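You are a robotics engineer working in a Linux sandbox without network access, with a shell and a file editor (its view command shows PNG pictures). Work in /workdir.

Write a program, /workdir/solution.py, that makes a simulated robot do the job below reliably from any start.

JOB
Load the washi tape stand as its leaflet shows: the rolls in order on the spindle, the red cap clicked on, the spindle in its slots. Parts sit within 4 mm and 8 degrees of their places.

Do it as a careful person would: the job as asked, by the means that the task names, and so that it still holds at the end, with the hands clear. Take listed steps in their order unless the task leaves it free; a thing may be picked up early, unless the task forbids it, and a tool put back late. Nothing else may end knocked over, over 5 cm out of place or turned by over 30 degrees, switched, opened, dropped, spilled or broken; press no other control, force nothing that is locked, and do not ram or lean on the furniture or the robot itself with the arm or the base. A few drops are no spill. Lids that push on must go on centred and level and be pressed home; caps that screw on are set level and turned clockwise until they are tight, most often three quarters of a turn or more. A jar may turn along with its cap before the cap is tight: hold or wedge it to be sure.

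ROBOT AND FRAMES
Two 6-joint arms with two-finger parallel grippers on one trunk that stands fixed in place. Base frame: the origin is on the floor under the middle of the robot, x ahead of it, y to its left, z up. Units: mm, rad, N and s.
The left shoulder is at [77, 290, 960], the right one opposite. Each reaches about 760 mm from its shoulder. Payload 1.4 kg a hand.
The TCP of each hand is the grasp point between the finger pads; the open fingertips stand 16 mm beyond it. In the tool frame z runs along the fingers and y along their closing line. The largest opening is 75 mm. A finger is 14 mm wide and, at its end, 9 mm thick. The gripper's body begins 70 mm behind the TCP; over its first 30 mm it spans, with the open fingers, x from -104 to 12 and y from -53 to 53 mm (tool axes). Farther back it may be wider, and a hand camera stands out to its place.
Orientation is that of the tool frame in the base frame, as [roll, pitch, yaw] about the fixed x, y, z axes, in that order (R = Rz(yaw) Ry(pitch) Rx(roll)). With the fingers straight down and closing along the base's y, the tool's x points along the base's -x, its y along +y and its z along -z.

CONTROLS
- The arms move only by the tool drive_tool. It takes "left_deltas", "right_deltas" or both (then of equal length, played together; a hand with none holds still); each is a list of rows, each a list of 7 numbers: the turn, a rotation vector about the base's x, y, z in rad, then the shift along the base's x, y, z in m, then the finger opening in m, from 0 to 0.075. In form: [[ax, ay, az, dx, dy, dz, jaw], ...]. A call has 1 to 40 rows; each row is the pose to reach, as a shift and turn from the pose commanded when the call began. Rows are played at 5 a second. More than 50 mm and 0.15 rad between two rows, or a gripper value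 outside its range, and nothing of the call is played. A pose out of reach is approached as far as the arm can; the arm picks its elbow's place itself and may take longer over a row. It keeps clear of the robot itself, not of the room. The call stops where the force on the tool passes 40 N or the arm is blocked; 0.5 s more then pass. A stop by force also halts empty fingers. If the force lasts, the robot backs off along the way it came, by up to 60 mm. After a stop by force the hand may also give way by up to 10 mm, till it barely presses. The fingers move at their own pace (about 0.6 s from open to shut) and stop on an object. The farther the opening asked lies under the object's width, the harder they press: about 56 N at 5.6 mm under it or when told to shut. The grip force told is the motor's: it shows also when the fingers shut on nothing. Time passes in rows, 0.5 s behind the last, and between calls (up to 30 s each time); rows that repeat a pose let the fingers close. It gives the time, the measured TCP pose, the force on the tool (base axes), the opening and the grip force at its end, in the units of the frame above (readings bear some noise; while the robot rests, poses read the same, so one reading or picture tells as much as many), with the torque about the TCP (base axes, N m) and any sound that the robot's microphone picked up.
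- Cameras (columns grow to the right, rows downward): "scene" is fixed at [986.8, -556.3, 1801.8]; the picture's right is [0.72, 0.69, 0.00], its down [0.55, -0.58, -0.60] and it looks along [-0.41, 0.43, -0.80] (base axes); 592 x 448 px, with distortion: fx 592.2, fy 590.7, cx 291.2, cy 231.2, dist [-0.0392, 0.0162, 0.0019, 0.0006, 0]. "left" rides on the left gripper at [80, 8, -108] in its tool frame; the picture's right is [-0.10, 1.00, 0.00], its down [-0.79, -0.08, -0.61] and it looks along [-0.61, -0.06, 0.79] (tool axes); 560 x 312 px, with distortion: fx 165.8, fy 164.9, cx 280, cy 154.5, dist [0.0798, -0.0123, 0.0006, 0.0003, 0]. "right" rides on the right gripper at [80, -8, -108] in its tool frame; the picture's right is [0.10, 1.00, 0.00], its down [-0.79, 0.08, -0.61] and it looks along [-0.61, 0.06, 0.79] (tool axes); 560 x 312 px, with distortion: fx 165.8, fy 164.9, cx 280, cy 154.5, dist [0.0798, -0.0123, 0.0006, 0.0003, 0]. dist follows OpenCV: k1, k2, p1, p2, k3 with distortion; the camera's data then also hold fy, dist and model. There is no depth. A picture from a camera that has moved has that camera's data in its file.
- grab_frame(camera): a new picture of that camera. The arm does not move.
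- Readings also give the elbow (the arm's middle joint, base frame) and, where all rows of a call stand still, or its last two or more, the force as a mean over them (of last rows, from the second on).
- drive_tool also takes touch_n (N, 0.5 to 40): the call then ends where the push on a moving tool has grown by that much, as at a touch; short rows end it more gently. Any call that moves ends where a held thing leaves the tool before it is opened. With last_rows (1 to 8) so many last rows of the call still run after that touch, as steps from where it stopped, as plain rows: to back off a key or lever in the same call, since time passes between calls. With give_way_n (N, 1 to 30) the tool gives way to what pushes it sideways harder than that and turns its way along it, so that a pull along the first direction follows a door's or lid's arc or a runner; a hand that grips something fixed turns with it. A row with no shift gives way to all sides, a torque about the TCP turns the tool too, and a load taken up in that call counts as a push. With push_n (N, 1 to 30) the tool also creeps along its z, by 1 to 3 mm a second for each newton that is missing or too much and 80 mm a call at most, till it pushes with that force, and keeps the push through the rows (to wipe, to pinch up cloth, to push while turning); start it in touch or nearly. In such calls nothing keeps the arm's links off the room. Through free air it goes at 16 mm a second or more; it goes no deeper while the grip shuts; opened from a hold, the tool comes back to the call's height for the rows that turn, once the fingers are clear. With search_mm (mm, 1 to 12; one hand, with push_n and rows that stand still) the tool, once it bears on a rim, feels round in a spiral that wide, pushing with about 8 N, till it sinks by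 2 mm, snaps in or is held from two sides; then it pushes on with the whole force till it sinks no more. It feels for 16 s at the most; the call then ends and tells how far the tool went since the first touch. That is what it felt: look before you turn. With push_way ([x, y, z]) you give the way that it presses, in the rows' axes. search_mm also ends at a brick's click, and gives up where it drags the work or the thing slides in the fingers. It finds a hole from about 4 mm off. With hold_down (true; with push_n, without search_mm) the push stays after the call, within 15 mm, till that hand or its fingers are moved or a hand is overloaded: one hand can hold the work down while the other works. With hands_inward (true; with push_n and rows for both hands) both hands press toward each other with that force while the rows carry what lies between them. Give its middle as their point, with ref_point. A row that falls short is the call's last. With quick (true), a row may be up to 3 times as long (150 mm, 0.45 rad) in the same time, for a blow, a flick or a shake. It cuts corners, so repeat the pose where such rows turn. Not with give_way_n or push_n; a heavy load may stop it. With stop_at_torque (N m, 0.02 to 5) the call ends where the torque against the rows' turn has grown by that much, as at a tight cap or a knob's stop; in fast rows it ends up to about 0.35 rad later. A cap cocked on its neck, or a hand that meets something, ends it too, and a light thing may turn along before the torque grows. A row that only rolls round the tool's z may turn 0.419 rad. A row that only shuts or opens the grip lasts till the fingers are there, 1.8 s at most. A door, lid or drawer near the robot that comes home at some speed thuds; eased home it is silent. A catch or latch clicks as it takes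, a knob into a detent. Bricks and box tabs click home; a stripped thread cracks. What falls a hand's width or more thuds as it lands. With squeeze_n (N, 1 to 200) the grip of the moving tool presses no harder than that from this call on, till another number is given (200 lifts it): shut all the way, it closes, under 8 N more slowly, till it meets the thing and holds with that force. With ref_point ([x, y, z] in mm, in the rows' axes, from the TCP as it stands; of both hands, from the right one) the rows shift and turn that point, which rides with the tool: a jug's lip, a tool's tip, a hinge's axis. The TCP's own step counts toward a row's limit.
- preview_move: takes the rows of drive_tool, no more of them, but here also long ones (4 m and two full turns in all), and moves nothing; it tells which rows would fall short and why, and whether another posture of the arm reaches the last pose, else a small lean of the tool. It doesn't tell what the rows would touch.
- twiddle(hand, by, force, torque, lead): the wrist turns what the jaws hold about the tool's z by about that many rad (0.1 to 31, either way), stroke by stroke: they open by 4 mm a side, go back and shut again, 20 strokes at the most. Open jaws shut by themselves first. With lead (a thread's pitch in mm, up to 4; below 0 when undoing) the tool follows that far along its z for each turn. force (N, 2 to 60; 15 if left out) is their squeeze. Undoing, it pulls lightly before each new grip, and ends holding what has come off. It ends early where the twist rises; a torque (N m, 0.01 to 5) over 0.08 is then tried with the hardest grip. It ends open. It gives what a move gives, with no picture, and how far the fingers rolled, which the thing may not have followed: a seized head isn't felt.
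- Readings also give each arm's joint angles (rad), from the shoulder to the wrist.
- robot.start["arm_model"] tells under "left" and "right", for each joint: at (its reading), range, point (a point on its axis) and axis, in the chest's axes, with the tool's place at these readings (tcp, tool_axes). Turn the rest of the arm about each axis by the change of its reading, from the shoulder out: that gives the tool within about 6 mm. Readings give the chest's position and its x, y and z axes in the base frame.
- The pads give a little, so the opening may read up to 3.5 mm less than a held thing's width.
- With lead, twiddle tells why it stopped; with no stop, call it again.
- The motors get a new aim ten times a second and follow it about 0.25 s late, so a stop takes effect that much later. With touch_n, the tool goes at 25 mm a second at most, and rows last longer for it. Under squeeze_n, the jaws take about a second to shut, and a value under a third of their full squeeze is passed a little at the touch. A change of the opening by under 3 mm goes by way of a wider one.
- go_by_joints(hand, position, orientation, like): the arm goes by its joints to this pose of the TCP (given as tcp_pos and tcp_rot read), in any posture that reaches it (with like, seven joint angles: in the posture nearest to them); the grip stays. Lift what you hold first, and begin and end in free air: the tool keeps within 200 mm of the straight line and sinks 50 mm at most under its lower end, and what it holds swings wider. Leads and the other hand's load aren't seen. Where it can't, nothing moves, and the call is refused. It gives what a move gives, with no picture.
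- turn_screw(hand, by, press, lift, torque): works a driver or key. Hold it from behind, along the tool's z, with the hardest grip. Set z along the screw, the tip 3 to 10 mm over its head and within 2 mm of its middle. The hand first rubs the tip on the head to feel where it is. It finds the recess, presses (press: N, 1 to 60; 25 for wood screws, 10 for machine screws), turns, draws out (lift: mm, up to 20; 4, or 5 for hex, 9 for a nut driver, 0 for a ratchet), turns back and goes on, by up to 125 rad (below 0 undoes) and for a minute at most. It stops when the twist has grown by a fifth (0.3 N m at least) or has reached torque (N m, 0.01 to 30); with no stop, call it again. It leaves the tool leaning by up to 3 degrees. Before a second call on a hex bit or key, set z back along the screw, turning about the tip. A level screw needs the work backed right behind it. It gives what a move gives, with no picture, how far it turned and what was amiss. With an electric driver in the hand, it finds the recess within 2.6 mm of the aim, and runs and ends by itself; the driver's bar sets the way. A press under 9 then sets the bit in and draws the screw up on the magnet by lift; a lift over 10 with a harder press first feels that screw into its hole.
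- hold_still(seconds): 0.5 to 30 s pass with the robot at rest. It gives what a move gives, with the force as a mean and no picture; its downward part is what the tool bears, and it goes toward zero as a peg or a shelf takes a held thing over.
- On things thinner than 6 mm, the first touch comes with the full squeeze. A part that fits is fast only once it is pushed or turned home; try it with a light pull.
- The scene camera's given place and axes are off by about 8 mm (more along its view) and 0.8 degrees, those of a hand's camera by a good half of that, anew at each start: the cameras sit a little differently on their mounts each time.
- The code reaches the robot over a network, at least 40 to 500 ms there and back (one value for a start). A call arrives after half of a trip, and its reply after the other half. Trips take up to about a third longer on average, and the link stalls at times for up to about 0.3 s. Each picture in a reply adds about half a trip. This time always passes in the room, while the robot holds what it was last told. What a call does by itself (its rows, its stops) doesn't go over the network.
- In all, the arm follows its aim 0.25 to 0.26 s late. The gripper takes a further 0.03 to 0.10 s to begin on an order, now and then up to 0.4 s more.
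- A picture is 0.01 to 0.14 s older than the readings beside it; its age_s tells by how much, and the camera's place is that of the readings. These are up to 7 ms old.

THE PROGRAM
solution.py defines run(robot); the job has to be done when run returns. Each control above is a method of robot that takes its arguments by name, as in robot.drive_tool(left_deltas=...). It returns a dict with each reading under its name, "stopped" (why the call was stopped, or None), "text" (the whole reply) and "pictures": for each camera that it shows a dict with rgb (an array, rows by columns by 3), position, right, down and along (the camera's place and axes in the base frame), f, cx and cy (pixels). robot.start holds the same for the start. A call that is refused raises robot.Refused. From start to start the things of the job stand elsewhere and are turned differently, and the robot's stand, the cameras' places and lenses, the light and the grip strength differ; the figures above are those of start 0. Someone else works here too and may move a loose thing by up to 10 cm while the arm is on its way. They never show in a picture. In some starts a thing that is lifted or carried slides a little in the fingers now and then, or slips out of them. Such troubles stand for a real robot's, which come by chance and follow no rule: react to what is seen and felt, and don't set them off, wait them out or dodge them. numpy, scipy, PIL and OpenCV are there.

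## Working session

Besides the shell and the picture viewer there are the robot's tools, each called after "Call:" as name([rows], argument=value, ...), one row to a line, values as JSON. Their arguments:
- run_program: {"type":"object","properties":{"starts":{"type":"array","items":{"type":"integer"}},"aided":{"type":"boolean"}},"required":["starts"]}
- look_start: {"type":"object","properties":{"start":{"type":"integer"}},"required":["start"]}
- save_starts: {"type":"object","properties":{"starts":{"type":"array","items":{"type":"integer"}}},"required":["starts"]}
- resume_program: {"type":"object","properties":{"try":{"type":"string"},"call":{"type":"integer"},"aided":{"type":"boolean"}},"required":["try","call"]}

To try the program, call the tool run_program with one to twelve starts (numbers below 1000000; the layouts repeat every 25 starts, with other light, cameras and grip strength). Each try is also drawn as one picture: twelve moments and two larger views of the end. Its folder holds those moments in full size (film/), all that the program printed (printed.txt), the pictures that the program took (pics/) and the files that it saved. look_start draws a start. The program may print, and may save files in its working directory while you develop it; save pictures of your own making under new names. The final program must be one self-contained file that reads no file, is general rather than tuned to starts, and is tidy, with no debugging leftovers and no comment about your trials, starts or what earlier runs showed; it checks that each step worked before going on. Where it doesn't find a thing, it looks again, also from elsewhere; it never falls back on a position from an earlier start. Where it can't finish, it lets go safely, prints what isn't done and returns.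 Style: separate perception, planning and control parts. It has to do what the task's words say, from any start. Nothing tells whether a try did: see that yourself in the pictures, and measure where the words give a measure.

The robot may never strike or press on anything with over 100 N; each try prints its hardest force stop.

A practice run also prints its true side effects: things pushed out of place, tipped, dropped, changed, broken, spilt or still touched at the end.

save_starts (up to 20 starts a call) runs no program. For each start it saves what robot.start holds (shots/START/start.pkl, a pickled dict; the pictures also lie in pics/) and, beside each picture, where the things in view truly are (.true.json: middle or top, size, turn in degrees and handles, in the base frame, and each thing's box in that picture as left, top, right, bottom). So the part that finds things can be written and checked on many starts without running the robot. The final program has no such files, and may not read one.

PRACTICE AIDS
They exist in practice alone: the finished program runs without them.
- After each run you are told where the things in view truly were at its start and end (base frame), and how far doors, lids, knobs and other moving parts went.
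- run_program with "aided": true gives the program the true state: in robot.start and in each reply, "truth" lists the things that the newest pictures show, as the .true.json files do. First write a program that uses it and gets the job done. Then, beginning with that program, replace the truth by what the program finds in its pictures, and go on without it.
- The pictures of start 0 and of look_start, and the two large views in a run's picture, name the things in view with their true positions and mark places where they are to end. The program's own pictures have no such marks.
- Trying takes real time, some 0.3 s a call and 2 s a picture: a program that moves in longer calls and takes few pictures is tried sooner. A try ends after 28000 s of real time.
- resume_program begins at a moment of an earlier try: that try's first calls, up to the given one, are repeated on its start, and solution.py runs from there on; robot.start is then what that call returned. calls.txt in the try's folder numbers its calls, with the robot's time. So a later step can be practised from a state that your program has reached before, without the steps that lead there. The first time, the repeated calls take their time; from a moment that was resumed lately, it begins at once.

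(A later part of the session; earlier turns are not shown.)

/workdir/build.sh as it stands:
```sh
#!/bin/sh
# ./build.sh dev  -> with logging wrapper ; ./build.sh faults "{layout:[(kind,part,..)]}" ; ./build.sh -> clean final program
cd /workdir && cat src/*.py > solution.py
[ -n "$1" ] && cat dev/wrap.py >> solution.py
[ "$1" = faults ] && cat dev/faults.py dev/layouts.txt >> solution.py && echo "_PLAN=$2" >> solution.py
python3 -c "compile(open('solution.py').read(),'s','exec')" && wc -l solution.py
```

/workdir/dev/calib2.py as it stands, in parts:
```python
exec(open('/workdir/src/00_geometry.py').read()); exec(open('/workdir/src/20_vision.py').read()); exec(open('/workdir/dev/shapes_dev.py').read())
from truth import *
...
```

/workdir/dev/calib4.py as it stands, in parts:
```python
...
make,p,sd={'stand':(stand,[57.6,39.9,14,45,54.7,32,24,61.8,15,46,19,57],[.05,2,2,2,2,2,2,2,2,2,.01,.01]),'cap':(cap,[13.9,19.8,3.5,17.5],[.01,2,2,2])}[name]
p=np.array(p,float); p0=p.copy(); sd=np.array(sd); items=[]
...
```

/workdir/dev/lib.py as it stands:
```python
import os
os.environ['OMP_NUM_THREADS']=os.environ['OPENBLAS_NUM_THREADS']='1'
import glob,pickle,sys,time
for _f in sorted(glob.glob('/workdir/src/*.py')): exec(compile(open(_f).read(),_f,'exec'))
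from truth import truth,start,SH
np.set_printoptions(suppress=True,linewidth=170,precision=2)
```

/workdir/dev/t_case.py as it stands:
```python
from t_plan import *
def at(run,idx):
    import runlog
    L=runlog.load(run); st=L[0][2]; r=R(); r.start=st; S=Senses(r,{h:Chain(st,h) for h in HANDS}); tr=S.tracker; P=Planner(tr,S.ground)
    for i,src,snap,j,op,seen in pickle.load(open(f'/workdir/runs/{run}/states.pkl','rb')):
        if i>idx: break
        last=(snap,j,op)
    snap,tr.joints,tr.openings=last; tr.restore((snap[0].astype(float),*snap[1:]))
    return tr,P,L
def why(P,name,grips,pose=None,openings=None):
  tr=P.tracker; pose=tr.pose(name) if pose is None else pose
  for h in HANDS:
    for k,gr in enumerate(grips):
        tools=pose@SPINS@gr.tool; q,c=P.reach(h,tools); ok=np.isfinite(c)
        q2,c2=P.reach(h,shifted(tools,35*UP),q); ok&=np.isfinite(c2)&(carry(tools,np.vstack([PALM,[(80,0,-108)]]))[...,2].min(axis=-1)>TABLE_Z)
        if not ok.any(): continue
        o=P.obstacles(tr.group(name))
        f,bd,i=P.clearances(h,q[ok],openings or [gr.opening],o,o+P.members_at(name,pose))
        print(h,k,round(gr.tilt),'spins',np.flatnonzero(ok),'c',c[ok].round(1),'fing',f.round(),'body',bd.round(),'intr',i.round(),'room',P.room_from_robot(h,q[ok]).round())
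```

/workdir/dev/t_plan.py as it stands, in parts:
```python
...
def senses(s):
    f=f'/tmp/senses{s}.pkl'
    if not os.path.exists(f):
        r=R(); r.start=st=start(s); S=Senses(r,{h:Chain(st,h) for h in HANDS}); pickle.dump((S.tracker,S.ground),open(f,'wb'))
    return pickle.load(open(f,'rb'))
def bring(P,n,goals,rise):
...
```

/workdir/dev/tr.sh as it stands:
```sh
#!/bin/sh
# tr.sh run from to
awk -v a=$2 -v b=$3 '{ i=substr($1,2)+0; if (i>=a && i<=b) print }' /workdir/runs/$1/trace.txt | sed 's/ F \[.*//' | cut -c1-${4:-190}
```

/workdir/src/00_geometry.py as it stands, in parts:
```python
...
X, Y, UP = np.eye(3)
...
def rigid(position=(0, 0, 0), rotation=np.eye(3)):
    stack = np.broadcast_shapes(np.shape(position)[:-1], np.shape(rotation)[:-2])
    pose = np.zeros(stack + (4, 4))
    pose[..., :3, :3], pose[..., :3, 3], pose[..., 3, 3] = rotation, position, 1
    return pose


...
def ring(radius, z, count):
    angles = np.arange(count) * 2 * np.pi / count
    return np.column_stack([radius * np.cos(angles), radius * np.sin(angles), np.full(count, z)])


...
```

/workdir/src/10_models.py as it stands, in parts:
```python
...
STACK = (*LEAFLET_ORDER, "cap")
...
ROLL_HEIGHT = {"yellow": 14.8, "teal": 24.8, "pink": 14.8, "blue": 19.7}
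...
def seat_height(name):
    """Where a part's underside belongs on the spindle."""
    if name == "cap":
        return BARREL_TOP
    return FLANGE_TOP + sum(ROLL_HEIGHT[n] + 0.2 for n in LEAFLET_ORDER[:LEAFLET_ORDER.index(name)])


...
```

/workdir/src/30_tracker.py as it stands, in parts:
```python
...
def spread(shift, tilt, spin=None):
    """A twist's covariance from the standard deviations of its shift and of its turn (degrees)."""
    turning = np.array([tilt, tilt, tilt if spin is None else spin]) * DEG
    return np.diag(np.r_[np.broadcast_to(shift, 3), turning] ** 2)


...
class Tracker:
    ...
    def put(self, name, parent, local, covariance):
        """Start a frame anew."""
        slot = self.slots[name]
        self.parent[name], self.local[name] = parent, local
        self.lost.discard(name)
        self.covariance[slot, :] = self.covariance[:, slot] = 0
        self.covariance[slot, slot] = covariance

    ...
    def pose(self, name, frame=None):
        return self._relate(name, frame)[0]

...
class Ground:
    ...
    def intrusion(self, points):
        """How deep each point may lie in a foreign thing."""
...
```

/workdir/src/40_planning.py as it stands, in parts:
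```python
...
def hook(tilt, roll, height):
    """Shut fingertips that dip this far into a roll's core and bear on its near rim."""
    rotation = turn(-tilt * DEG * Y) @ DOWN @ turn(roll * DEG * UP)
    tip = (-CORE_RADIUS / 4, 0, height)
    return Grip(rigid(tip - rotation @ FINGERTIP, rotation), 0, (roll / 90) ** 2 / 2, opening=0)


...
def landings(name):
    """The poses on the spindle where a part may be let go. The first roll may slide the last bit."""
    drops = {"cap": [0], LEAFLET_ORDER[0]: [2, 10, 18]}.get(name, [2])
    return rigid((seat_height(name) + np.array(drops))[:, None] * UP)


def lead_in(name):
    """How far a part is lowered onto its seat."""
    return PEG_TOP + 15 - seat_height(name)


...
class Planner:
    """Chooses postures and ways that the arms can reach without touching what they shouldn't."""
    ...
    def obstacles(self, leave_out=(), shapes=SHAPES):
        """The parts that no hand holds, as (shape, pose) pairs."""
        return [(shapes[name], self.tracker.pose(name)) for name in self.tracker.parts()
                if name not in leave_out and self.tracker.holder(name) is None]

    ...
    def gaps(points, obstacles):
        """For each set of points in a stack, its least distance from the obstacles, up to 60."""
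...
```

```bash
cd /workdir && grep -h "SETBACK" runs/0*/trace.txt | sed 's/^\[[0-9]*\] //' | cut -c1-70 | sort | uniq -c | sort -rn | head -40; cd dev; cat > t_far.py <<'E'
from t_plan import *
# person moves to the far edge: is there a plan?
rng=np.random.default_rng(int(sys.argv[1])); N=int(sys.argv[2]); done=0
while done<N:
    s=int(rng.integers(25)); k=int(rng.integers(5)); name=STACK[k]
    tr,g=senses(s); p0=tr.pose(name)[:3,3]
    a=rng.uniform(0,2*np.pi); d=rng.uniform(45,100); p=p0+d*np.array([np.cos(a),np.sin(a),0])
    far=np.hypot(p[0]-77,abs(p[1])-290)
    if not 630<far<730: continue
    P=Planner(tr,g)
    for n in STACK[:k]: tr.put(n,'spindle',rigid(seat_height(n)*UP),spread(1,1))
    gap=P.gaps(p+ring(25,8,12),P.obstacles([name])); intr=g.intrusion(p+8*UP)
    if gap<8 or intr>35: continue
    done+=1
    tr.put(name,None,rigid(p),spread(1,1)); t0=time.time()
    o,ok=bring(P,name,tr.pose('spindle')@landings(name),lead_in(name))
    print('OK ' if ok else 'BAD',s,name,p[:2].round(),'far %.0f gap %.0f intr %.0f'%(far,gap,intr),o,'%.0fs'%(time.time()-t0),flush=True)
E
(OMP_NUM_THREADS=1 timeout 550 python3 t_far.py 1 60 > /tmp/far1.txt &  OMP_NUM_THREADS=1 timeout 550 python3 t_far.py 2 60 > /tmp/far2.txt; wait); cat /tmp/far1.txt /tmp/far2.txt | cut -c1-3 | sort | uniq -c; grep -h BAD /tmp/far?.txt
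```

```text
     17 SETBACK the spindle did not go into the slots
     17 SETBACK the left arm did not get there: it is out of reach
     17 SETBACK something is missing
     16 SETBACK the right arm did not get there: right hand out of reach, appr
     15 SETBACK the left arm did not get there: injected drop
     13 SETBACK the right arm did not get there: it is out of reach
     10 SETBACK no way found to take the spindle to its place
      8 SETBACK the spindle is not where it should be
      8 SETBACK the right arm did not get there: injected drop
      8 SETBACK the left arm did not get there: the fingers won't come down ro
      8 SETBACK the cap is not where it should be
      7 SETBACK the pink moved
      7 SETBACK the left arm can't reach there
      6 SETBACK the yellow moved
      6 SETBACK the cap moved
      6 SETBACK no way found to take the teal to its place
      6 SETBACK no way found to take the cap to its place
      5 SETBACK the teal is not where it should be
      5 SETBACK the right arm did not get there: the fingers won't come down r
      5 SETBACK injected knock
      4 SETBACK the right arm stopped: stopped in row 5 (right hand): the arm 
      3 SETBACK the cap did not go over the peg
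      3 SETBACK the blue moved
      3 SETBACK the blue did not go over the spindle
      3 SETBACK no way found to take the yellow to its place
      3 SETBACK no way found to take the pink to its place
      2 SETBACK the yellow did not go over the spindle
      2 SETBACK the left arm did not get there: stopped in row 10 (left hand):
      2 SETBACK the fingers did not close on the cap
      2 SETBACK the cap is turned only halfway up
      1 SETBACK the yellow roll did not go over the spindle
      1 SETBACK the teal moved
      1 SETBACK the teal did not go over the spindle
      1 SETBACK the stand moved
      1 SETBACK the right arm did not get there: stopped in row 8 (right hand)
      1 SETBACK the left arm stopped: stopped in row 19 (left hand): the force
      1 SETBACK the left arm stopped: left hand out of reach, approached as fa
      1 SETBACK the left arm did not get there: stopped in row 40 (left hand):
      1 SETBACK the left arm did not get there: stopped in row 31 (left hand):
      1 SETBACK the cap did not go over the spindle
      1 BAD
    119 OK 
BAD 15 blue [738.  44.] far 705 gap 60 intr 29  FAIL 2s
```

```bash
cd /workdir && grep -l "the stand moved" runs/0*/trace.txt; grep -B6 -A6 "the stand moved" runs/0*/trace.txt | cut -d/ -f3- | cut -c1-200; sort -k8 -n /tmp/far?.txt | awk '{print}' | grep -c DRAG; awk '{for(i=1;i<=NF;i++) if($i=="far") print $(i+1),$0}' /tmp/far?.txt | sort -n | tail -22 | cut -d' ' -f2-; cat > /tmp/c.py <<'E'
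import sys; sys.path.insert(0,'/workdir/dev')
from t_case import *
tr,g=senses(15); P=Planner(tr,g)
for n in STACK[:3]: tr.put(n,'spindle',rigid(seat_height(n)*UP),spread(1,1))
name='blue'; tr.put(name,None,rigid((738,44,730)),spread(1,1))
print(tr.pose('spindle')[:3,3])
hooks = [hook(tilt, roll, ROLL_HEIGHT[name] - 4) for tilt in (36, 44, 50, 56, 60) for roll in (-90, -68, -45, 0, 45, 68, 90)]
why(P,name,hooks,openings=[0])
print(bring(P,name,tr.pose('spindle')@landings(name),lead_in(name)))
E
cd dev; OMP_NUM_THREADS=1 python3 /tmp/c.py | cut -c1-200
```

```text
runs/023_start8/trace.txt
trace.txt-[190]   retry spindle []
trace.txt-[190]   retry right []
trace.txt-[190]   look right st7!1.0 ca0!0.4 ye0!0.2 te0!0.2 pi0!0.1 bl0!0.3 | spindle-stand [11.3 -0.  69.1] tilt 92 grip -26 [-55. -17.  49.] TRUE [31. 49. 47.] tilt 107/8
trace.txt-[190]   find stand  False [527.  41. 730.]
trace.txt-[191]   look scene st30!0.9 ca7!0.8 ye72 te37 pi44 bl63 | spindle-stand [29.6 23.9 70.4] tilt 96 grip -29 [-59.  -8.  73.] TRUE [31. 49. 48.] tilt 107/8
trace.txt-[191]   find stand  True [528.  53. 730.]
trace.txt:[191] SETBACK the stand moved
trace.txt-[193]   glide miss [ -3.4  -1.9 -10.5] [-1.1  1.4  0.1] F [0.6, -0.3, -1.0]
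trace.txt-[196]   look scene st90 ca12!0.8 ye64 te58 pi0!0.7 bl67 | spindle-stand [27.1 17.  75. ] tilt 95 grip -30 [-60.  -8.  74.] TRUE [30. 48. 58.] tilt 105/0
trace.txt-[196]   retry left []
trace.txt-[196]   look left  st35!0.8 sp0!0.2 ye4!1.0 te0!1.0 pi0!0.8 bl0!0.7 | spindle-stand [27.1 17.  75. ] tilt 95 grip -30 [-60.  -8.  74.] TRUE [30. 48. 58.] tilt 105/0
trace.txt-[196]   retry spindle ['stand']
trace.txt-[196]   look right st40 ca4!0.9 te0!0.1 bl1!0.6 | spindle-stand [26.1 24.7 69.1] tilt 95 grip -30 [-62.  -6.  81.] TRUE [30. 48. 58.] tilt 105/0
65
OK  15 blue [727. -40.] far 696 gap 60 intr 0 6.7/DRAG/r50 6s
OK  11 yellow [717. -10.] far 698 gap 60 intr 0 7.3/DRAG/r50 10s
OK  20 teal [747. -91.] far 699 gap 60 intr 0 7.9/DRAG/r53 2s
OK  15 blue [719.  -4.] far 702 gap 60 intr 0 6.9/DRAG/r50 7s
OK  15 blue [725. -18.] far 702 gap 60 intr 0 6.9/DRAG/r50 8s
OK  5 pink [720.  -8.] far 702 gap 60 intr 0 9.9/DRAG/l50 9s
BAD 15 blue [738.  44.] far 705 gap 60 intr 29  FAIL 2s
OK  11 yellow [728.  19.] far 705 gap 60 intr 0 7.5/DRAG/l50 8s
OK  6 yellow [738.  43.] far 706 gap 60 intr 0 10.4/DRAG//DRAG/l35 24s
OK  11 yellow [722.   1.] far 707 gap 60 intr 0 7.8/DRAG/l50 8s
OK  19 pink [723.   3.] far 707 gap 60 intr 0 9.9/DRAG/l50 8s
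OK  20 teal [752. -82.] far 707 gap 60 intr 0 8.3/DRAG/r50 3s
OK  9 yellow [737. -36.] far 707 gap 60 intr 0 7.9/DRAG/r50 5s
OK  5 pink [725.  -5.] far 708 gap 60 intr 0 10.0/DRAG/l50 8s
OK  15 blue [736. -29.] far 709 gap 60 intr 0 7.0/DRAG/r50 6s
OK  9 yellow [736.  29.] far 709 gap 60 intr 0 12.4/DRAG/l50 5s
OK  20 teal [754. -70.] far 712 gap 60 intr 0 9.7/DRAG/r53 2s
OK  5 pink [741.  18.] far 717 gap 60 intr 0 7.8/DRAG/l50 5s
OK  0 teal [757. -53.] far 720 gap 60 intr 0 7.2/DRAG/r50 3s
OK  5 pink [737.   1.] far 721 gap 60 intr 0 10.5/DRAG/l50 7s
OK  15 blue [743.  -5.] far 724 gap 60 intr 0 7.7/DRAG/r50 3s
OK  9 yellow [754. -26.] far 727 gap 60 intr 0 9.4/DRAG//DRAG/r46 9s
[596.71 113.47 729.99]
left 14 0 spins [ 0  1 34 35] c [1.3 3.7 1.5 1.1] fing [13. 13. 13. 13.] body [ -7. -11.   3.  -2.] intr [ 39.  21. 110.  71.] room [116. 111. 127. 121.]
left 20 0 spins [31 32 33 34] c [2.8 1.2 1.1 1.7] fing [13. 13. 13. 13.] body [-7. -2.  7.  4.] intr [137.  93.  62.  36.] room [125. 119. 114. 109.]
left 21 0 spins [ 0  1 33 34 35] c [0.8 2.  1.3 0.7 0.7] fing [12. 12. 12. 12. 12.] body [-13. -11.   1.  -7.  -4.] intr [ 48.  21. 150. 120.  81.] room [115. 110. 131. 126. 121.]
left 22 29 spins [ 0  1 34 35] c [0.7 1.3 0.7 0.5] fing [11. 11. 11. 11.] body [-4. -7.  2. -2.] intr [41. 20. 97. 63.] room [115. 110. 126. 120.]
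left 23 46 spins [ 0 34 35] c [1.2 1.1 0.8] fing [10. 10. 10.] body [7. 7. 4.] intr [31. 57. 31.] room [114. 124. 119.]
left 25 46 spins [32 33 34] c [1.  0.8 1.2] fing [10. 10. 10.] body [ 3.  5. -6.] intr [134.  89.  46.] room [121. 116. 112.]
left 26 29 spins [31 32 33 34] c [1.2 0.6 0.5 0.8] fing [11. 11. 11. 11.] body [-4. -2.  1.  3.] intr [172. 155. 106.  55.] room [125. 120. 115. 110.]
left 27 0 spins [31 32 33 34 35] c [1.5 0.8 0.7 0.7 1.6] fing [12. 12. 12. 12. 12.] body [-10.  -4.  -1.   1.   5.] intr [148. 108.  78.  42.  24.] room [125. 120. 114. 110. 106.]
left 28 0 spins [ 0  1 33 34 35] c [0.8 1.5 0.8 0.6 0.7] fing [12. 12. 12. 12. 12.] body [-10. -12.   2.  -8.  -6.] intr [ 54.  21. 159. 127.  87.] room [115. 110. 131. 126. 121.]
left 29 33 spins [ 0  1 33 34 35] c [0.5 0.8 0.9 0.4 0.4] fing [10. 10. 10. 10. 10.] body [-8. -6. -2. -2. -7.] intr [ 46.  20. 135.  99.  68.] room [115. 110. 131. 126. 120.]
left 30 51 spins [ 0  1 33 34 35] c [0.5 1.3 1.  0.3 0.3] fing [10. 10. 10. 10. 10.] body [ 5.  5. -7.  1. -2.] intr [31. 18. 88. 52. 31.] room [114. 109. 129. 124. 118.]
left 31 60 spins [33 34 35] c [0.7 0.5 0.8] fing [14. 14. 14.] body [-12. -10.  -9.] intr [54. 36. 32.] room [122. 118. 113.]
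left 32 51 spins [31 32 33 34 35] c [1.1 0.4 0.3 0.4 1.3] fing [10. 10. 10. 10. 10.] body [  5.  -2.  -0.  -9. -11.] intr [196. 161. 110.  52.  46.] room [127. 121. 116. 112. 108.]
left 33 33 spins [30 31 32 33 34 35] c [2.2 0.7 0.5 0.4 0.4 1.1] fing [10. 10. 10. 10. 10. 10.] body [-6. -9. -7. -1. -2. -9.] intr [221. 181. 164. 114.  67.  25.] room [132. 126. 120. 115. 110. 106.]
left 34 0 spins [31 32 33 34 35] c [1.2 0.8 0.7 0.6 0.9] fing [12. 12. 12. 12. 12.] body [-10.  -7.  -5.   2.   1.] intr [142. 116.  98.  50.  24.] room [126. 120. 115. 110. 106.]
(' FAIL', False)
```

```bash
cd /workdir && ./build.sh dev
```

```text
2385 solution.py
```

Call:
run_program(starts=[87,88,89,90,91,92,93,94,95,96,97,80], aided=true)

```text
start 87: the program ran to its end; ended at 358 s after 160 calls; force stops 0; side effects: none; picture: runs/027_start87/film.png
truly, at the start (base frame, mm): tape stand middle [481.0, -42.0, 761.0], turned -45.0 degrees; tape spindle middle [371.0, 80.0, 783.0], turned 100.0 degrees; yellow washi tape roll middle [645.0, -55.0, 737.0], turned 106.0 degrees; teal washi tape roll middle [586.0, -115.0, 742.0], turned -157.0 degrees; pink washi tape roll middle [522.0, 184.0, 737.0], turned 108.0 degrees; blue washi tape roll middle [567.0, 79.0, 740.0], turned -30.0 degrees; spindle cap middle [444.0, -137.0, 739.0], turned -100.0 degrees; tape stand leaflet middle [734.0, 214.0, 863.0], turned -50.0 degrees
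truly, at the end (base frame, mm): tape stand middle [481.0, -42.0, 761.0], turned -45.0 degrees; tape spindle middle [484.0, -45.0, 776.0], turned 45.0 degrees; yellow washi tape roll middle [503.0, -65.0, 775.0], turned 45.0 degrees; teal washi tape roll middle [488.0, -50.0, 775.0], turned -134.0 degrees; pink washi tape roll middle [474.0, -35.0, 775.0], turned 45.0 degrees; blue washi tape roll middle [461.0, -23.0, 775.0], turned -135.0 degrees; spindle cap middle [448.0, -10.0, 776.0], turned -135.0 degrees
Done: the rolls and the cap are on the spindle, and it lies in the stand.
calls 161 pics 61 real 808 cpu 108 t 357.5

start 88: the program ran to its end; ended at 437 s after 199 calls; force stops 0; side effects: none; picture: runs/027_start88/film.png
truly, at the start (base frame, mm): tape stand middle [308.0, 32.0, 761.0], turned -85.0 degrees; tape spindle middle [526.0, 30.0, 783.0], turned -97.0 degrees; yellow washi tape roll middle [633.0, 98.0, 737.0], turned -147.0 degrees; teal washi tape roll middle [635.0, -82.0, 742.0], turned -8.0 degrees; pink washi tape roll middle [411.0, -119.0, 737.0], turned -110.0 degrees; blue washi tape roll middle [527.0, -99.0, 740.0], turned -22.0 degrees; spindle cap middle [432.0, 28.0, 739.0], turned 2.0 degrees; tape stand leaflet middle [547.0, 334.0, 863.0], turned 6.0 degrees
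truly, at the end (base frame, mm): tape stand middle [309.0, 32.0, 761.0], turned -85.0 degrees; tape spindle middle [309.0, 29.0, 776.0], turned 5.0 degrees; yellow washi tape roll middle [311.0, 1.0, 775.0], turned -175.0 degrees; teal washi tape roll middle [310.0, 21.0, 775.0], turned 5.0 degrees; pink washi tape roll middle [308.0, 43.0, 775.0], turned 5.0 degrees; blue washi tape roll middle [307.0, 60.0, 775.0], turned 5.0 degrees; spindle cap middle [305.0, 79.0, 776.0], turned -175.0 degrees; tape stand leaflet middle [547.0, 334.0, 863.0], turned 6.0 degrees
Setback: the pink moved
Setback: the pink did not go over the spindle
Done: the rolls and the cap are on the spindle, and it lies in the stand.
calls 200 pics 75 real 920 cpu 124 t 436.8

start 89: the program ran to its end; ended at 551 s after 233 calls; force stops 0; side effects: none; picture: runs/027_start89/film.png
truly, at the start (base frame, mm): tape stand middle [505.0, 150.0, 761.0], turned 22.0 degrees; tape spindle middle [622.0, 316.0, 783.0], turned 165.0 degrees; yellow washi tape roll middle [406.0, -131.0, 737.0], turned -48.0 degrees; teal washi tape roll middle [380.0, 244.0, 742.0], turned -125.0 degrees; pink washi tape roll middle [467.0, 37.0, 737.0], turned 175.0 degrees; blue washi tape roll middle [602.0, -24.0, 740.0], turned -28.0 degrees; spindle cap middle [387.0, 170.0, 739.0], turned -171.0 degrees; yellow pen cup middle [420.0, -532.0, 774.0], turned -98.0 degrees; carousel foot middle [480.0, -410.0, 805.0], turned -90.0 degrees; bearing ring middle [400.0, -275.0, 734.0], turned -90.0 degrees; blue pen cup middle [427.0, -635.0, 762.0], turned 5.0 degrees; carousel knob middle [405.0, -195.0, 743.0], turned -90.0 degrees; teal pen cup middle [589.0, -538.0, 768.0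], turned 82.0 degrees; red pen cup middle [579.0, -632.0, 780.0], turned -80.0 degrees; carousel turntable middle [565.0, -215.0, 786.0], turned -70.0 degrees
truly, at the end (base frame, mm): tape stand middle [505.0, 150.0, 761.0], turned 22.0 degrees; tape spindle middle [508.0, 151.0, 776.0], turned 113.0 degrees; yellow washi tape roll middle [534.0, 162.0, 775.0], turned -67.0 degrees; teal washi tape roll middle [515.0, 154.0, 775.0], turned -67.0 degrees; pink washi tape roll middle [496.0, 146.0, 775.0], turned -67.0 degrees; blue washi tape roll middle [479.0, 139.0, 775.0], turned 113.0 degrees; spindle cap middle [462.0, 132.0, 776.0], turned 113.0 degrees; bearing ring middle [400.0, -275.0, 734.0], turned -90.0 degrees; carousel knob middle [405.0, -195.0, 743.0], turned -90.0 degrees; yellow pen cup middle [420.0, -532.0, 774.0], turned -98.0 degrees; carousel foot middle [480.0, -410.0, 805.0], turned -90.0 degrees; carousel turntable middle [565.0, -215.0, 786.0], turned -70.0 degrees
Setback: the blue did not go over the spindle
Done: the rolls and the cap are on the spindle, and it lies in the stand.
calls 234 pics 83 real 1058 cpu 146 t 550.3

start 90: the program ran to its end; ended at 1092 s after 431 calls; force stops 0; side effects: none; picture: runs/027_start90/film.png
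truly, at the start (base frame, mm): tape stand middle [464.0, 35.0, 761.0], turned 110.0 degrees; tape spindle middle [588.0, 113.0, 783.0], turned 54.0 degrees; yellow washi tape roll middle [578.0, -52.0, 737.0], turned -132.0 degrees; teal washi tape roll middle [545.0, -183.0, 742.0], turned 41.0 degrees; pink washi tape roll middle [338.0, 2.0, 737.0], turned -50.0 degrees; blue washi tape roll middle [655.0, -8.0, 740.0], turned -171.0 degrees; spindle cap middle [495.0, 200.0, 739.0], turned -64.0 degrees; tape stand leaflet middle [708.0, 221.0, 863.0], turned -45.0 degrees
truly, at the end (base frame, mm): tape stand middle [464.0, 35.0, 761.0], turned 110.0 degrees; tape spindle middle [465.0, 31.0, 776.0], turned 20.0 degrees; yellow washi tape roll middle [474.0, 5.0, 775.0], turned -161.0 degrees; teal washi tape roll middle [467.0, 25.0, 775.0], turned 19.0 degrees; pink washi tape roll middle [460.0, 44.0, 775.0], turned 19.0 degrees; blue washi tape roll middle [455.0, 61.0, 775.0], turned -161.0 degrees; spindle cap middle [448.0, 79.0, 776.0], turned 19.0 degrees
Setback: the left arm did not get there: it is out of reach
Setback: the teal did not go over the spindle
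Setback: the blue did not go over the spindle
Setback: the cap did not go over the spindle
Setback: the cap did not go over the spindle
Setback: the left arm did not get there: it is out of reach
Setback: the cap did not go over the spindle
Setback: the spindle did not go into the slots
Setback: the spindle did not go into the slots
Done: the rolls and the cap are on the spindle, and it lies in the stand.
calls 432 pics 166 real 1898 cpu 278 t 1091.5

start 91: the program ran to its end; ended at 395 s after 184 calls; force stops 0; side effects: none; picture: runs/027_start91/film.png
truly, at the start (base frame, mm): tape stand middle [596.0, 31.0, 761.0], turned 178.0 degrees; tape spindle middle [394.0, 75.0, 783.0], turned 89.0 degrees; yellow washi tape roll middle [347.0, -34.0, 737.0], turned -29.0 degrees; teal washi tape roll middle [468.0, -60.0, 742.0], turned 36.0 degrees; pink washi tape roll middle [497.0, 112.0, 737.0], turned 148.0 degrees; blue washi tape roll middle [362.0, 155.0, 740.0], turned 146.0 degrees; spindle cap middle [278.0, 80.0, 739.0], turned -86.0 degrees; carousel knob middle [636.0, -276.0, 743.0], turned -45.0 degrees
truly, at the end (base frame, mm): tape stand middle [596.0, 31.0, 761.0], turned 178.0 degrees; yellow washi tape roll middle [627.0, 31.0, 775.0], turned -92.0 degrees; teal washi tape roll middle [606.0, 31.0, 775.0], turned 85.0 degrees; pink washi tape roll middle [585.0, 32.0, 775.0], turned 88.0 degrees; blue washi tape roll middle [568.0, 32.0, 775.0], turned 88.0 degrees; spindle cap middle [549.0, 33.0, 776.0], turned -92.0 degrees
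Done: the rolls and the cap are on the spindle, and it lies in the stand.
calls 185 pics 66 real 883 cpu 119 t 394.9

start 92: the program ran to its end; ended at 386 s after 156 calls; force stops 0; side effects: none; picture: runs/027_start92/film.png
truly, at the start (base frame, mm): tape stand middle [376.0, 173.0, 761.0], turned 1.0 degrees; tape spindle middle [501.0, -54.0, 783.0], turned -54.0 degrees; yellow washi tape roll middle [358.0, 16.0, 737.0], turned -175.0 degrees; teal washi tape roll middle [300.0, -179.0, 742.0], turned -61.0 degrees; pink washi tape roll middle [432.0, 26.0, 737.0], turned 0.0 degrees; blue washi tape roll middle [391.0, -88.0, 740.0], turned -146.0 degrees; spindle cap middle [495.0, -165.0, 739.0], turned 153.0 degrees; carousel knob middle [305.0, -295.0, 743.0], turned -90.0 degrees; carousel turntable middle [465.0, -315.0, 786.0], turned -70.0 degrees; bearing ring middle [300.0, -375.0, 734.0], turned -90.0 degrees; tape stand leaflet middle [705.0, -43.0, 863.0], turned -96.0 degrees; carousel foot middle [380.0, -510.0, 805.0], turned -90.0 degrees
truly, at the end (base frame, mm): tape stand middle [376.0, 173.0, 761.0], turned 1.0 degrees; tape spindle middle [379.0, 173.0, 776.0], turned 91.0 degrees; yellow washi tape roll middle [406.0, 174.0, 775.0], turned 92.0 degrees; teal washi tape roll middle [386.0, 173.0, 775.0], turned 92.0 degrees; pink washi tape roll middle [365.0, 173.0, 775.0], turned -89.0 degrees; blue washi tape roll middle [347.0, 172.0, 775.0], turned 91.0 degrees; spindle cap middle [328.0, 172.0, 776.0], turned 91.0 degrees; carousel knob middle [305.0, -295.0, 743.0], turned -90.0 degrees; bearing ring middle [300.0, -375.0, 734.0], turned -90.0 degrees; carousel turntable middle [465.0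, -315.0, 786.0], turned -70.0 degrees; carousel foot middle [380.0, -510.0, 805.0], turned -90.0 degrees
Done: the rolls and the cap are on the spindle, and it lies in the stand.
calls 157 pics 59 real 821 cpu 110 t 384.9

start 93: the program ran to its end; ended at 347 s after 165 calls; force stops 0; side effects: none; picture: runs/027_start93/film.png
truly, at the start (base frame, mm): tape stand middle [576.0, 117.0, 761.0], turned -74.0 degrees; tape spindle middle [372.0, 315.0, 783.0], turned -68.0 degrees; yellow washi tape roll middle [558.0, 288.0, 737.0], turned -34.0 degrees; teal washi tape roll middle [571.0, -84.0, 742.0], turned 152.0 degrees; pink washi tape roll middle [475.0, 64.0, 737.0], turned 146.0 degrees; blue washi tape roll middle [504.0, 351.0, 740.0], turned 1.0 degrees; spindle cap middle [449.0, 234.0, 739.0], turned 31.0 degrees; tape stand leaflet middle [723.0, 351.0, 863.0], turned -43.0 degrees; carousel knob middle [636.0, -134.0, 743.0], turned -45.0 degrees
truly, at the end (base frame, mm): tape stand middle [605.0, 41.0, 761.0], turned -70.0 degrees; tape spindle middle [605.0, 39.0, 776.0], turned -3.0 degrees; yellow washi tape roll middle [615.0, 13.0, 775.0], turned 20.0 degrees; teal washi tape roll middle [608.0, 32.0, 775.0], turned -160.0 degrees; pink washi tape roll middle [601.0, 52.0, 775.0], turned -160.0 degrees; blue washi tape roll middle [595.0, 69.0, 775.0], turned 20.0 degrees; spindle cap middle [588.0, 86.0, 776.0], turned 20.0 degrees
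Setback: the stand moved
Done: the rolls and the cap are on the spindle, and it lies in the stand.
calls 166 pics 67 real 800 cpu 102 t 346.5

start 94: the program ran to its end; ended at 400 s after 173 calls; force stops 0; side effects: none; picture: runs/027_start94/film.png
truly, at the start (base frame, mm): tape stand middle [353.0, -72.0, 761.0], turned 101.0 degrees; tape spindle middle [335.0, 90.0, 783.0], turned -40.0 degrees; yellow washi tape roll middle [473.0, -115.0, 737.0], turned 157.0 degrees; teal washi tape roll middle [599.0, -61.0, 742.0], turned -26.0 degrees; pink washi tape roll middle [660.0, 80.0, 737.0], turned 98.0 degrees; blue washi tape roll middle [466.0, 2.0, 740.0], turned -97.0 degrees; spindle cap middle [539.0, 73.0, 739.0], turned -94.0 degrees; tape stand leaflet middle [565.0, 320.0, 863.0], turned 4.0 degrees
truly, at the end (base frame, mm): tape stand middle [299.0, -11.0, 761.0], turned 104.0 degrees; tape spindle middle [300.0, -15.0, 776.0], turned -166.0 degrees; yellow washi tape roll middle [307.0, -42.0, 775.0], turned 14.0 degrees; teal washi tape roll middle [302.0, -22.0, 775.0], turned -166.0 degrees; pink washi tape roll middle [297.0, -1.0, 775.0], turned 14.0 degrees; blue washi tape roll middle [293.0, 16.0, 775.0], turned -166.0 degrees; spindle cap middle [288.0, 34.0, 776.0], turned -166.0 degrees; tape stand leaflet middle [565.0, 320.0, 863.0], turned 4.0 degrees
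Setback: the stand moved
Done: the rolls and the cap are on the spindle, and it lies in the stand.
calls 174 pics 67 real 868 cpu 125 t 399.5

start 95: the program ran to its end; ended at 524 s after 215 calls; force stops 0; side effects: none; picture: runs/027_start95/film.png
truly, at the start (base frame, mm): tape stand middle [568.0, -116.0, 761.0], turned 48.0 degrees; tape spindle middle [334.0, -30.0, 783.0], turned -159.0 degrees; yellow washi tape roll middle [514.0, -235.0, 737.0], turned 118.0 degrees; teal washi tape roll middle [693.0, -52.0, 742.0], turned 111.0 degrees; pink washi tape roll middle [447.0, -19.0, 737.0], turned -86.0 degrees; blue washi tape roll middle [390.0, -93.0, 740.0], turned -9.0 degrees; spindle cap middle [547.0, 94.0, 739.0], turned 128.0 degrees; carousel knob middle [672.0, -382.0, 743.0], turned -45.0 degrees
truly, at the end (base frame, mm): tape stand middle [568.0, -116.0, 761.0], turned 48.0 degrees; tape spindle middle [569.0, -115.0, 776.0], turned -42.0 degrees; yellow washi tape roll middle [588.0, -94.0, 775.0], turned -42.0 degrees; teal washi tape roll middle [574.0, -109.0, 775.0], turned 138.0 degrees; pink washi tape roll middle [560.0, -125.0, 775.0], turned -42.0 degrees; blue washi tape roll middle [548.0, -138.0, 775.0], turned 138.0 degrees; spindle cap middle [535.0, -152.0, 776.0], turned 138.0 degrees
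Setback: the teal moved
Done: the rolls and the cap are on the spindle, and it lies in the stand.
calls 216 pics 77 real 1014 cpu 147 t 523.7

start 96: the program ran to its end; ended at 438 s after 185 calls; force stops 1, the hardest at 40 N; side effects: none; picture: runs/027_start96/film.png
truly, at the start (base frame, mm): tape stand middle [543.0, -34.0, 761.0], turned 134.0 degrees; tape spindle middle [349.0, 76.0, 783.0], turned 157.0 degrees; yellow washi tape roll middle [471.0, 202.0, 737.0], turned -163.0 degrees; teal washi tape roll middle [399.0, -68.0, 742.0], turned 125.0 degrees; pink washi tape roll middle [539.0, 136.0, 737.0], turned 160.0 degrees; blue washi tape roll middle [653.0, -9.0, 740.0], turned -118.0 degrees; spindle cap middle [434.0, 59.0, 739.0], turned 123.0 degrees; carousel knob middle [636.0, -276.0, 743.0], turned -45.0 degrees
truly, at the end (base frame, mm): tape stand middle [543.0, -34.0, 761.0], turned 134.0 degrees; tape spindle middle [545.0, -37.0, 776.0], turned -135.0 degrees; yellow washi tape roll middle [564.0, -56.0, 775.0], turned -135.0 degrees; teal washi tape roll middle [550.0, -41.0, 775.0], turned -135.0 degrees; pink washi tape roll middle [535.0, -27.0, 775.0], turned -135.0 degrees; blue washi tape roll middle [523.0, -14.0, 775.0], turned 45.0 degrees; spindle cap middle [510.0, -1.0, 776.0], turned -135.0 degrees
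Setback: the left arm did not get there: stopped in row 4 (left hand): the force on the tool passed its limit at 40 N (the readings are from after the stop); the commanded pose is now the measured one
Done: the rolls and the cap are on the spindle, and it lies in the stand.
calls 186 pics 68 real 899 cpu 123 t 437.9

start 97: the program ran to its end; ended at 394 s after 151 calls; force stops 0; side effects: none; picture: runs/027_start97/film.png
truly, at the start (base frame, mm): tape stand middle [518.0, 82.0, 761.0], turned 49.0 degrees; tape spindle middle [519.0, -80.0, 783.0], turned 33.0 degrees; yellow washi tape roll middle [373.0, 117.0, 737.0], turned -132.0 degrees; teal washi tape roll middle [417.0, 28.0, 742.0], turned -18.0 degrees; pink washi tape roll middle [408.0, 246.0, 737.0], turned 110.0 degrees; blue washi tape roll middle [314.0, 211.0, 740.0], turned 45.0 degrees; spindle cap middle [264.0, 126.0, 739.0], turned 18.0 degrees; tape stand leaflet middle [722.0, 281.0, 863.0], turned -42.0 degrees; carousel knob middle [601.0, -170.0, 743.0], turned -45.0 degrees; bearing ring middle [654.0, -230.0, 734.0], turned -45.0 degrees
truly, at the end (base frame, mm): tape stand middle [518.0, 82.0, 761.0], turned 49.0 degrees; tape spindle middle [477.0, -1.0, 755.0], turned 23.0 degrees; yellow washi tape roll middle [488.0, -27.0, 754.0], turned -157.0 degrees; teal washi tape roll middle [480.0, -8.0, 755.0], turned 23.0 degrees; pink washi tape roll middle [388.0, 114.0, 737.0], turned 90.0 degrees; blue washi tape roll middle [314.0, 211.0, 740.0], turned 45.0 degrees; spindle cap middle [264.0, 126.0, 739.0], turned 18.0 degrees
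Setback: the pink did not go over the spindle
Setback: the pink did not go over the spindle
Setback: the spindle moved
Setback: no way found to take the spindle to its place
Setback: no way found to take the spindle to its place
Setback: no way found to take the spindle to its place
Not done: the pink onto the spindle, the blue onto the spindle, the cap onto the spindle, the spindle into the stand
calls 152 pics 64 real 854 cpu 165 t 393.5

start 80: the program ran to its end; ended at 382 s after 159 calls; force stops 0; side effects: none; picture: runs/027_start80/film.png
truly, at the start (base frame, mm): tape stand middle [464.0, 260.0, 761.0], turned 147.0 degrees; tape spindle middle [495.0, -61.0, 783.0], turned -127.0 degrees; yellow washi tape roll middle [475.0, 43.0, 737.0], turned 77.0 degrees; teal washi tape roll middle [564.0, 11.0, 742.0], turned -162.0 degrees; pink washi tape roll middle [675.0, 63.0, 737.0], turned 100.0 degrees; blue washi tape roll middle [565.0, 143.0, 740.0], turned -109.0 degrees; spindle cap middle [393.0, 17.0, 739.0], turned -104.0 degrees; tape stand leaflet middle [708.0, 295.0, 863.0], turned -50.0 degrees
truly, at the end (base frame, mm): tape stand middle [464.0, 260.0, 761.0], turned 147.0 degrees; tape spindle middle [467.0, 258.0, 776.0], turned 57.0 degrees; yellow washi tape roll middle [490.0, 243.0, 775.0], turned -125.0 degrees; teal washi tape roll middle [473.0, 254.0, 775.0], turned 57.0 degrees; pink washi tape roll middle [456.0, 266.0, 775.0], turned -123.0 degrees; blue washi tape roll middle [441.0, 275.0, 775.0], turned 57.0 degrees; spindle cap middle [425.0, 286.0, 776.0], turned 57.0 degrees
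Done: the rolls and the cap are on the spindle, and it lies in the stand.
calls 160 pics 60 real 816 cpu 102 t 381.9
```

```bash
cd /workdir; dev/tr.sh 027_start97 52 135 200
```

```text
[52]   jaw 0 44.6
[53]   glide miss [3.3 0.1 2.5] [-0.2 -0.7  0.1]
[54]   look left  st84 sp73 ye77 te88 pi96 bl94 | pink-spindle [-99.7 330.2 -17.9] tilt 1 grip 35 [ 8. -0. 20.] TRUE [-107.  326.  -17.] tilt 1/0
[54] PLAN pink deliver 0.9 left 35 [428. 236. 758.] [528. -94. 788.] 
[55]   travel left 3 [528. -93. 895.] miss [ 4.1 -2.  13.4] [-1.2 -1.3  0.3]
[57]   look left  sp47 ye66 te95 pi92 | pink-spindle [ 2.9  0.4 90.5] tilt 1 grip 34 [ 8. -0. 20.] TRUE [ 2.  1. 91.] tilt 1/0
[57]   look scene st88 sp66 ca97 ye68 te96 pi90 bl97 | pink-spindle [ 1.9  1.  91.1] tilt 1 grip 35 [ 9. -0. 19.] TRUE [ 2.  1. 91.] tilt 1/0
[60]   settle miss [ 0.6 -1.6  3.2] [-0.2 -0.2 -0.1]
[61]   look left  sp51 ye82 te97 pi92 | pink-spindle [ 0.6 -2.3 67.5] tilt 1 grip 34 [ 8. -0. 19.] TRUE [ 0. -2. 68.] tilt 0/0
[64]   settle miss [-1.   1.3  0.7] [0.2 0.2 0. ]
[65]   look left  sp55 ye62 te95 pi94 | pink-spindle [-0.8  1.5 65.8] tilt 0 grip 34 [ 8. -0. 19.] TRUE [-1.  2. 67.] tilt 1/0
[68]   settle miss [ 1.  -0.4  1.8] [-0.1 -0.1  0.1]
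[69]   look left  sp56 ye90 te96 pi93 | pink-spindle [ 1.2  0.  66.3] tilt 0 grip 34 [ 8. -0. 19.] TRUE [ 0.  1. 67.] tilt 0/0
[70]   glide miss [ 2.9 -1.1  6.4] [-0.6 -0.8  0.1]
[71]   glide miss [ 3.4 -2.   8.5] [-0.8 -1.1  0. ]
[72]   glide miss [ 3.3 -2.  12.4] [-0.9 -1.2 -0.1]
[73]   glide miss [ 9.9 -7.4 18.3] [-2.3 -2.8  0. ]
[74]   look left  sp25!0.4 ye88 te63 pi91 | pink-spindle [ 9.8 -7.6 47.5] tilt 3 grip 34 [ 8. -0. 19.] TRUE [ 6. -5. 50.] tilt 3/6
[74] SETBACK the pink did not go over the spindle
[76]   glide miss [  1.7  -1.2 -15.4] [0.4 0.6 0. ]
[79]   look scene st87 sp43 ca97 ye64 te96 pi81 bl97 | pink-spindle [ 9.4 -7.7 69.1] tilt 2 grip 34 [ 8. -0. 19.] TRUE [ 9. -6. 70.] tilt 2/0
[79]   look left  sp55 ye67 te95 pi92 | pink-spindle [ 9.7 -7.7 68.7] tilt 2 grip 34 [ 8. -0. 19.] TRUE [ 9. -6. 70.] tilt 2/0
[79]   look right st87 sp51 ca94 ye54 te82 pi86 bl74 | pink-spindle [ 9.6 -7.6 68.8] tilt 2 grip 34 [ 8. -0. 19.] TRUE [ 9. -6. 70.] tilt 2/0
[79] SURVEY st(532, 66, 760) sp(528, -97, 783) ca(277, 116, 739) bl(330, 202, 739) lost 
[79] PLAN pink deliver 3.8 left 34 [ 539. -105.  844.] [529. -97. 789.] 
[80]   travel left 2 [526. -95. 870.] miss [  0.7  -0.1 -10.4] [0.1 0.3 0.1]
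[82]   look left  sp58 ye68 te95 pi93 | pink-spindle [ 1.6 -0.2 74.2] tilt 0 grip 34 [ 8. -0. 20.] TRUE [ 0.  1. 75.] tilt 0/0
[82]   look scene st87 sp57 ca97 ye64 te97 pi92 bl89 | pink-spindle [ 0.7  0.7 74.9] tilt 0 grip 34 [ 8. -0. 19.] TRUE [ 0.  1. 75.] tilt 0/0
[85]   settle miss [-0.  -0.7  1.8] [-0.1 -0.   0. ]
[86]   look left  sp51 ye47 te97 pi93 | pink-spindle [ 0.7 -1.6 67.6] tilt 1 grip 34 [ 8. -0. 19.] TRUE [ 0. -1. 68.] tilt 0/0
[89]   settle miss [-0.7  0.7 -2. ] [0.3 0.2 0.2]
[90]   look left  sp53 ye65 te97 pi94 | pink-spindle [-0.5  0.7 62.9] tilt 0 grip 34 [ 8. -0. 19.] TRUE [-1.  1. 63.] tilt 1/0
[91]   glide miss [ 2.1 -1.   6.6] [-0.5 -0.7 -0.1]
[92]   glide miss [ 3.6 -2.1  9. ] [-0.7 -1.   0.1]
[93]   look left  sp47 ye55 te97 pi93 | pink-spindle [ 3.8 -3.  49.3] tilt 2 grip 34 [ 8. -0. 19.] TRUE [ 3. -2. 50.] tilt 1/0
[93] SETBACK the pink did not go over the spindle
[95]   glide miss [ -1.1   2.  -20.5] [0.9 1.2 0.1]
[98]   look scene st89 sp44 ca96 ye68 te96 pi91 bl96 | pink-spindle [ 1.  -1.4 61. ] tilt 0 grip 34 [ 8. -0. 19.] TRUE [ 0.  1. 60.] tilt 1/0
[98]   look left  sp54 ye96 te96 pi95 | pink-spindle [ 0.5 -0.1 59.8] tilt 0 grip 34 [ 8. -0. 19.] TRUE [ 0.  1. 60.] tilt 1/0
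[98]   look right st85 sp40 ca94 ye50 te83 pi83 bl76 | pink-spindle [ 0.5 -0.1 59.8] tilt 0 grip 34 [ 8. -0. 19.] TRUE [ 0.  1. 60.] tilt 1/0
[98] SURVEY st(532, 66, 760) sp(529, -98, 783) ca(277, 116, 739) bl(331, 202, 739) lost 
[98] PLAN pink set down 2.9 left 34 [530. -98. 836.] [403.  99. 730.] 
[99]   travel left 4 [400. 101. 784.] miss [ 0.2 -0.4 -1.1] [ 0.3 -0.1 -0.3]
[100]   look left  st78 ye0!0.1 pi95 | pink-spindle [-122.1  193.4   -8.4] tilt 1 grip 34 [ 8. -0. 19.] TRUE [-84. 109.  21.] tilt 0/90
[101]   glide miss [ 1.  -1.1  0.4] [ 0.1 -0.1  0.1]
[102]   jaw 57 57.2
[103]   glide miss [-1.5  1.2 -8.5] [ 0.4  0.7 -0.1]
[104]   look left  st68 ca0!0.1 ye0!0.1 te12!0.1 pi95 bl99!0.1
[104] PLAN pink pick 0.9 right 20 [403.  98. 730.] [403.  98. 730.] 
[105]   travel left 2 [ 241.  315. 1013.] miss [ 0.9 -0.5 -1.6] [ 0.   0.6 -0. ]
[106]   travel right 3 [403.  96. 792.] miss [ 1.5 -0.5  1.5] [-0.1 -0.1  0.3]
[107]   look right st50 ca98 pi98 bl93
[108]   settle miss [-0.2 -0.7 -0.3] [-0.   0.   0.1]
[109]   look right st40 ca96 pi96 bl85
[110]   glide miss [1.5 0.6 0.5] [-0.1 -0.1  0.1]
[111]   look right st31!0.9 ca98 pi97 bl81
[111]   find stand False [533.  66. 730.] tilt 0
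[112]   jaw 0 44.3
[113]   glide miss [-0.6 -0.9 -4.2] [-0.4  0.3 -0.1]
[114]   look right st47 ca98 pi98 bl82 | pink-spindle [-125.2  193.4  -24.7] tilt 1 grip 20 [ 6. -2. 19.] TRUE [-87. 109.   3.] tilt 1/90
[114] PLAN pink deliver 1.0 right 20 [404.  95. 751.] [529. -98. 789.] 
[115]   travel right 3 [527. -97. 874.] miss [-0.9 -0.8 -6.4] [-0.5  0.5 -0.2]
[117]   retry right ['pink', 'stand']
[117]   look right st58 sp0!0.6 ye0!0.2 te0!0.9 pi98 | pink-spindle [-0.5 -0.1 80.2] tilt 0 grip 20 [ 6. -2. 19.] TRUE [ 43. -80. 108.] tilt 0/90
[117]   look scene st87 sp1!0.5 ca93 ye0!0.4 te0!0.9 pi81 bl97 | pink-spindle [ 0.1 -0.  79.2] tilt 0 grip 20 [ 6. -2. 19.] TRUE [ 43. -80. 108.] tilt 0/90
[117]   find spindle True [507. -66. 757.] tilt 91
[117] SETBACK the spindle moved
[121]   look scene st88 sp39 ca89 ye85 te50 pi83 bl98 | pink-spindle [ 39.4 -81.5 107.7] tilt 0 grip 20 [ 6. -2. 19.] TRUE [ 42. -80. 108.] tilt 0/90
[121]   look left  st83 sp72 ca94 ye0!0.2 te49 pi0!0.1 bl63 | pink-spindle [ 39.5 -81.8 107.8] tilt 0 grip 20 [ 6. -2. 19.] TRUE [ 42. -80. 108.] tilt 0/90
[121]   look right st91 sp84 ye90 te84 pi98 | pink-spindle [ 39.8 -82.4 108. ] tilt 0 grip 20 [ 6. -2. 19.] TRUE [ 42. -80. 108.] tilt 0/90
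[121] SURVEY st(533, 66, 760) sp(489, -16, 754)/90 ca(278, 117, 739) bl(332, 201, 739) lost 
[122]   travel right 3 [399.  99. 785.] miss [-0.9 -0.6  0.4] [ 0.1  0.2 -0. ]
[123]   look right st70 sp85 ca98 te87 pi98 bl88 | pink-spindle [-88.2 114.5  17.3] tilt 0 grip 20 [ 6. -2. 19.] TRUE [-91. 112.  17.] tilt 0/90
[124]   glide miss [0.5 1.2 1. ] [ 0.1 -0.1 -0.1]
[125]   jaw 57 57.2
[126]   glide miss [-1.  -0.8 -4.1] [-0.3  0.3  0.1]
[127]   look right st62 sp88 ca95 te88 pi98 bl85
[127] PLAN spindle pick inf left -60 [508. -67. 755.] [508. -67. 755.] 
[127] SETBACK no way found to take the spindle to its place
[129]   glide miss [-0.7  0.3 -3. ] [-0.2  0.1  0.1]
[132]   look scene st89 sp50 ca97 ye83 te79 pi100 bl95
[132]   look left  st81 ca96 pi83 bl72
[132]   look right st83 sp80 ca98 te83 pi99 bl92
[132] SURVEY st(532, 65, 760) sp(488, -17, 755)/90 ca(278, 116, 738) pi(402, 100, 737) bl(331, 200, 739) lost 
[133]   travel right 2 [ 239. -314. 1017.] miss [-1.3  0.7  1.7] [ 0.1  0.  -0.1]
[134]   travel left 2 [ 243.  315. 1015.] miss [3.  0.  0.3] [-0.1  0.1  0. ]
```

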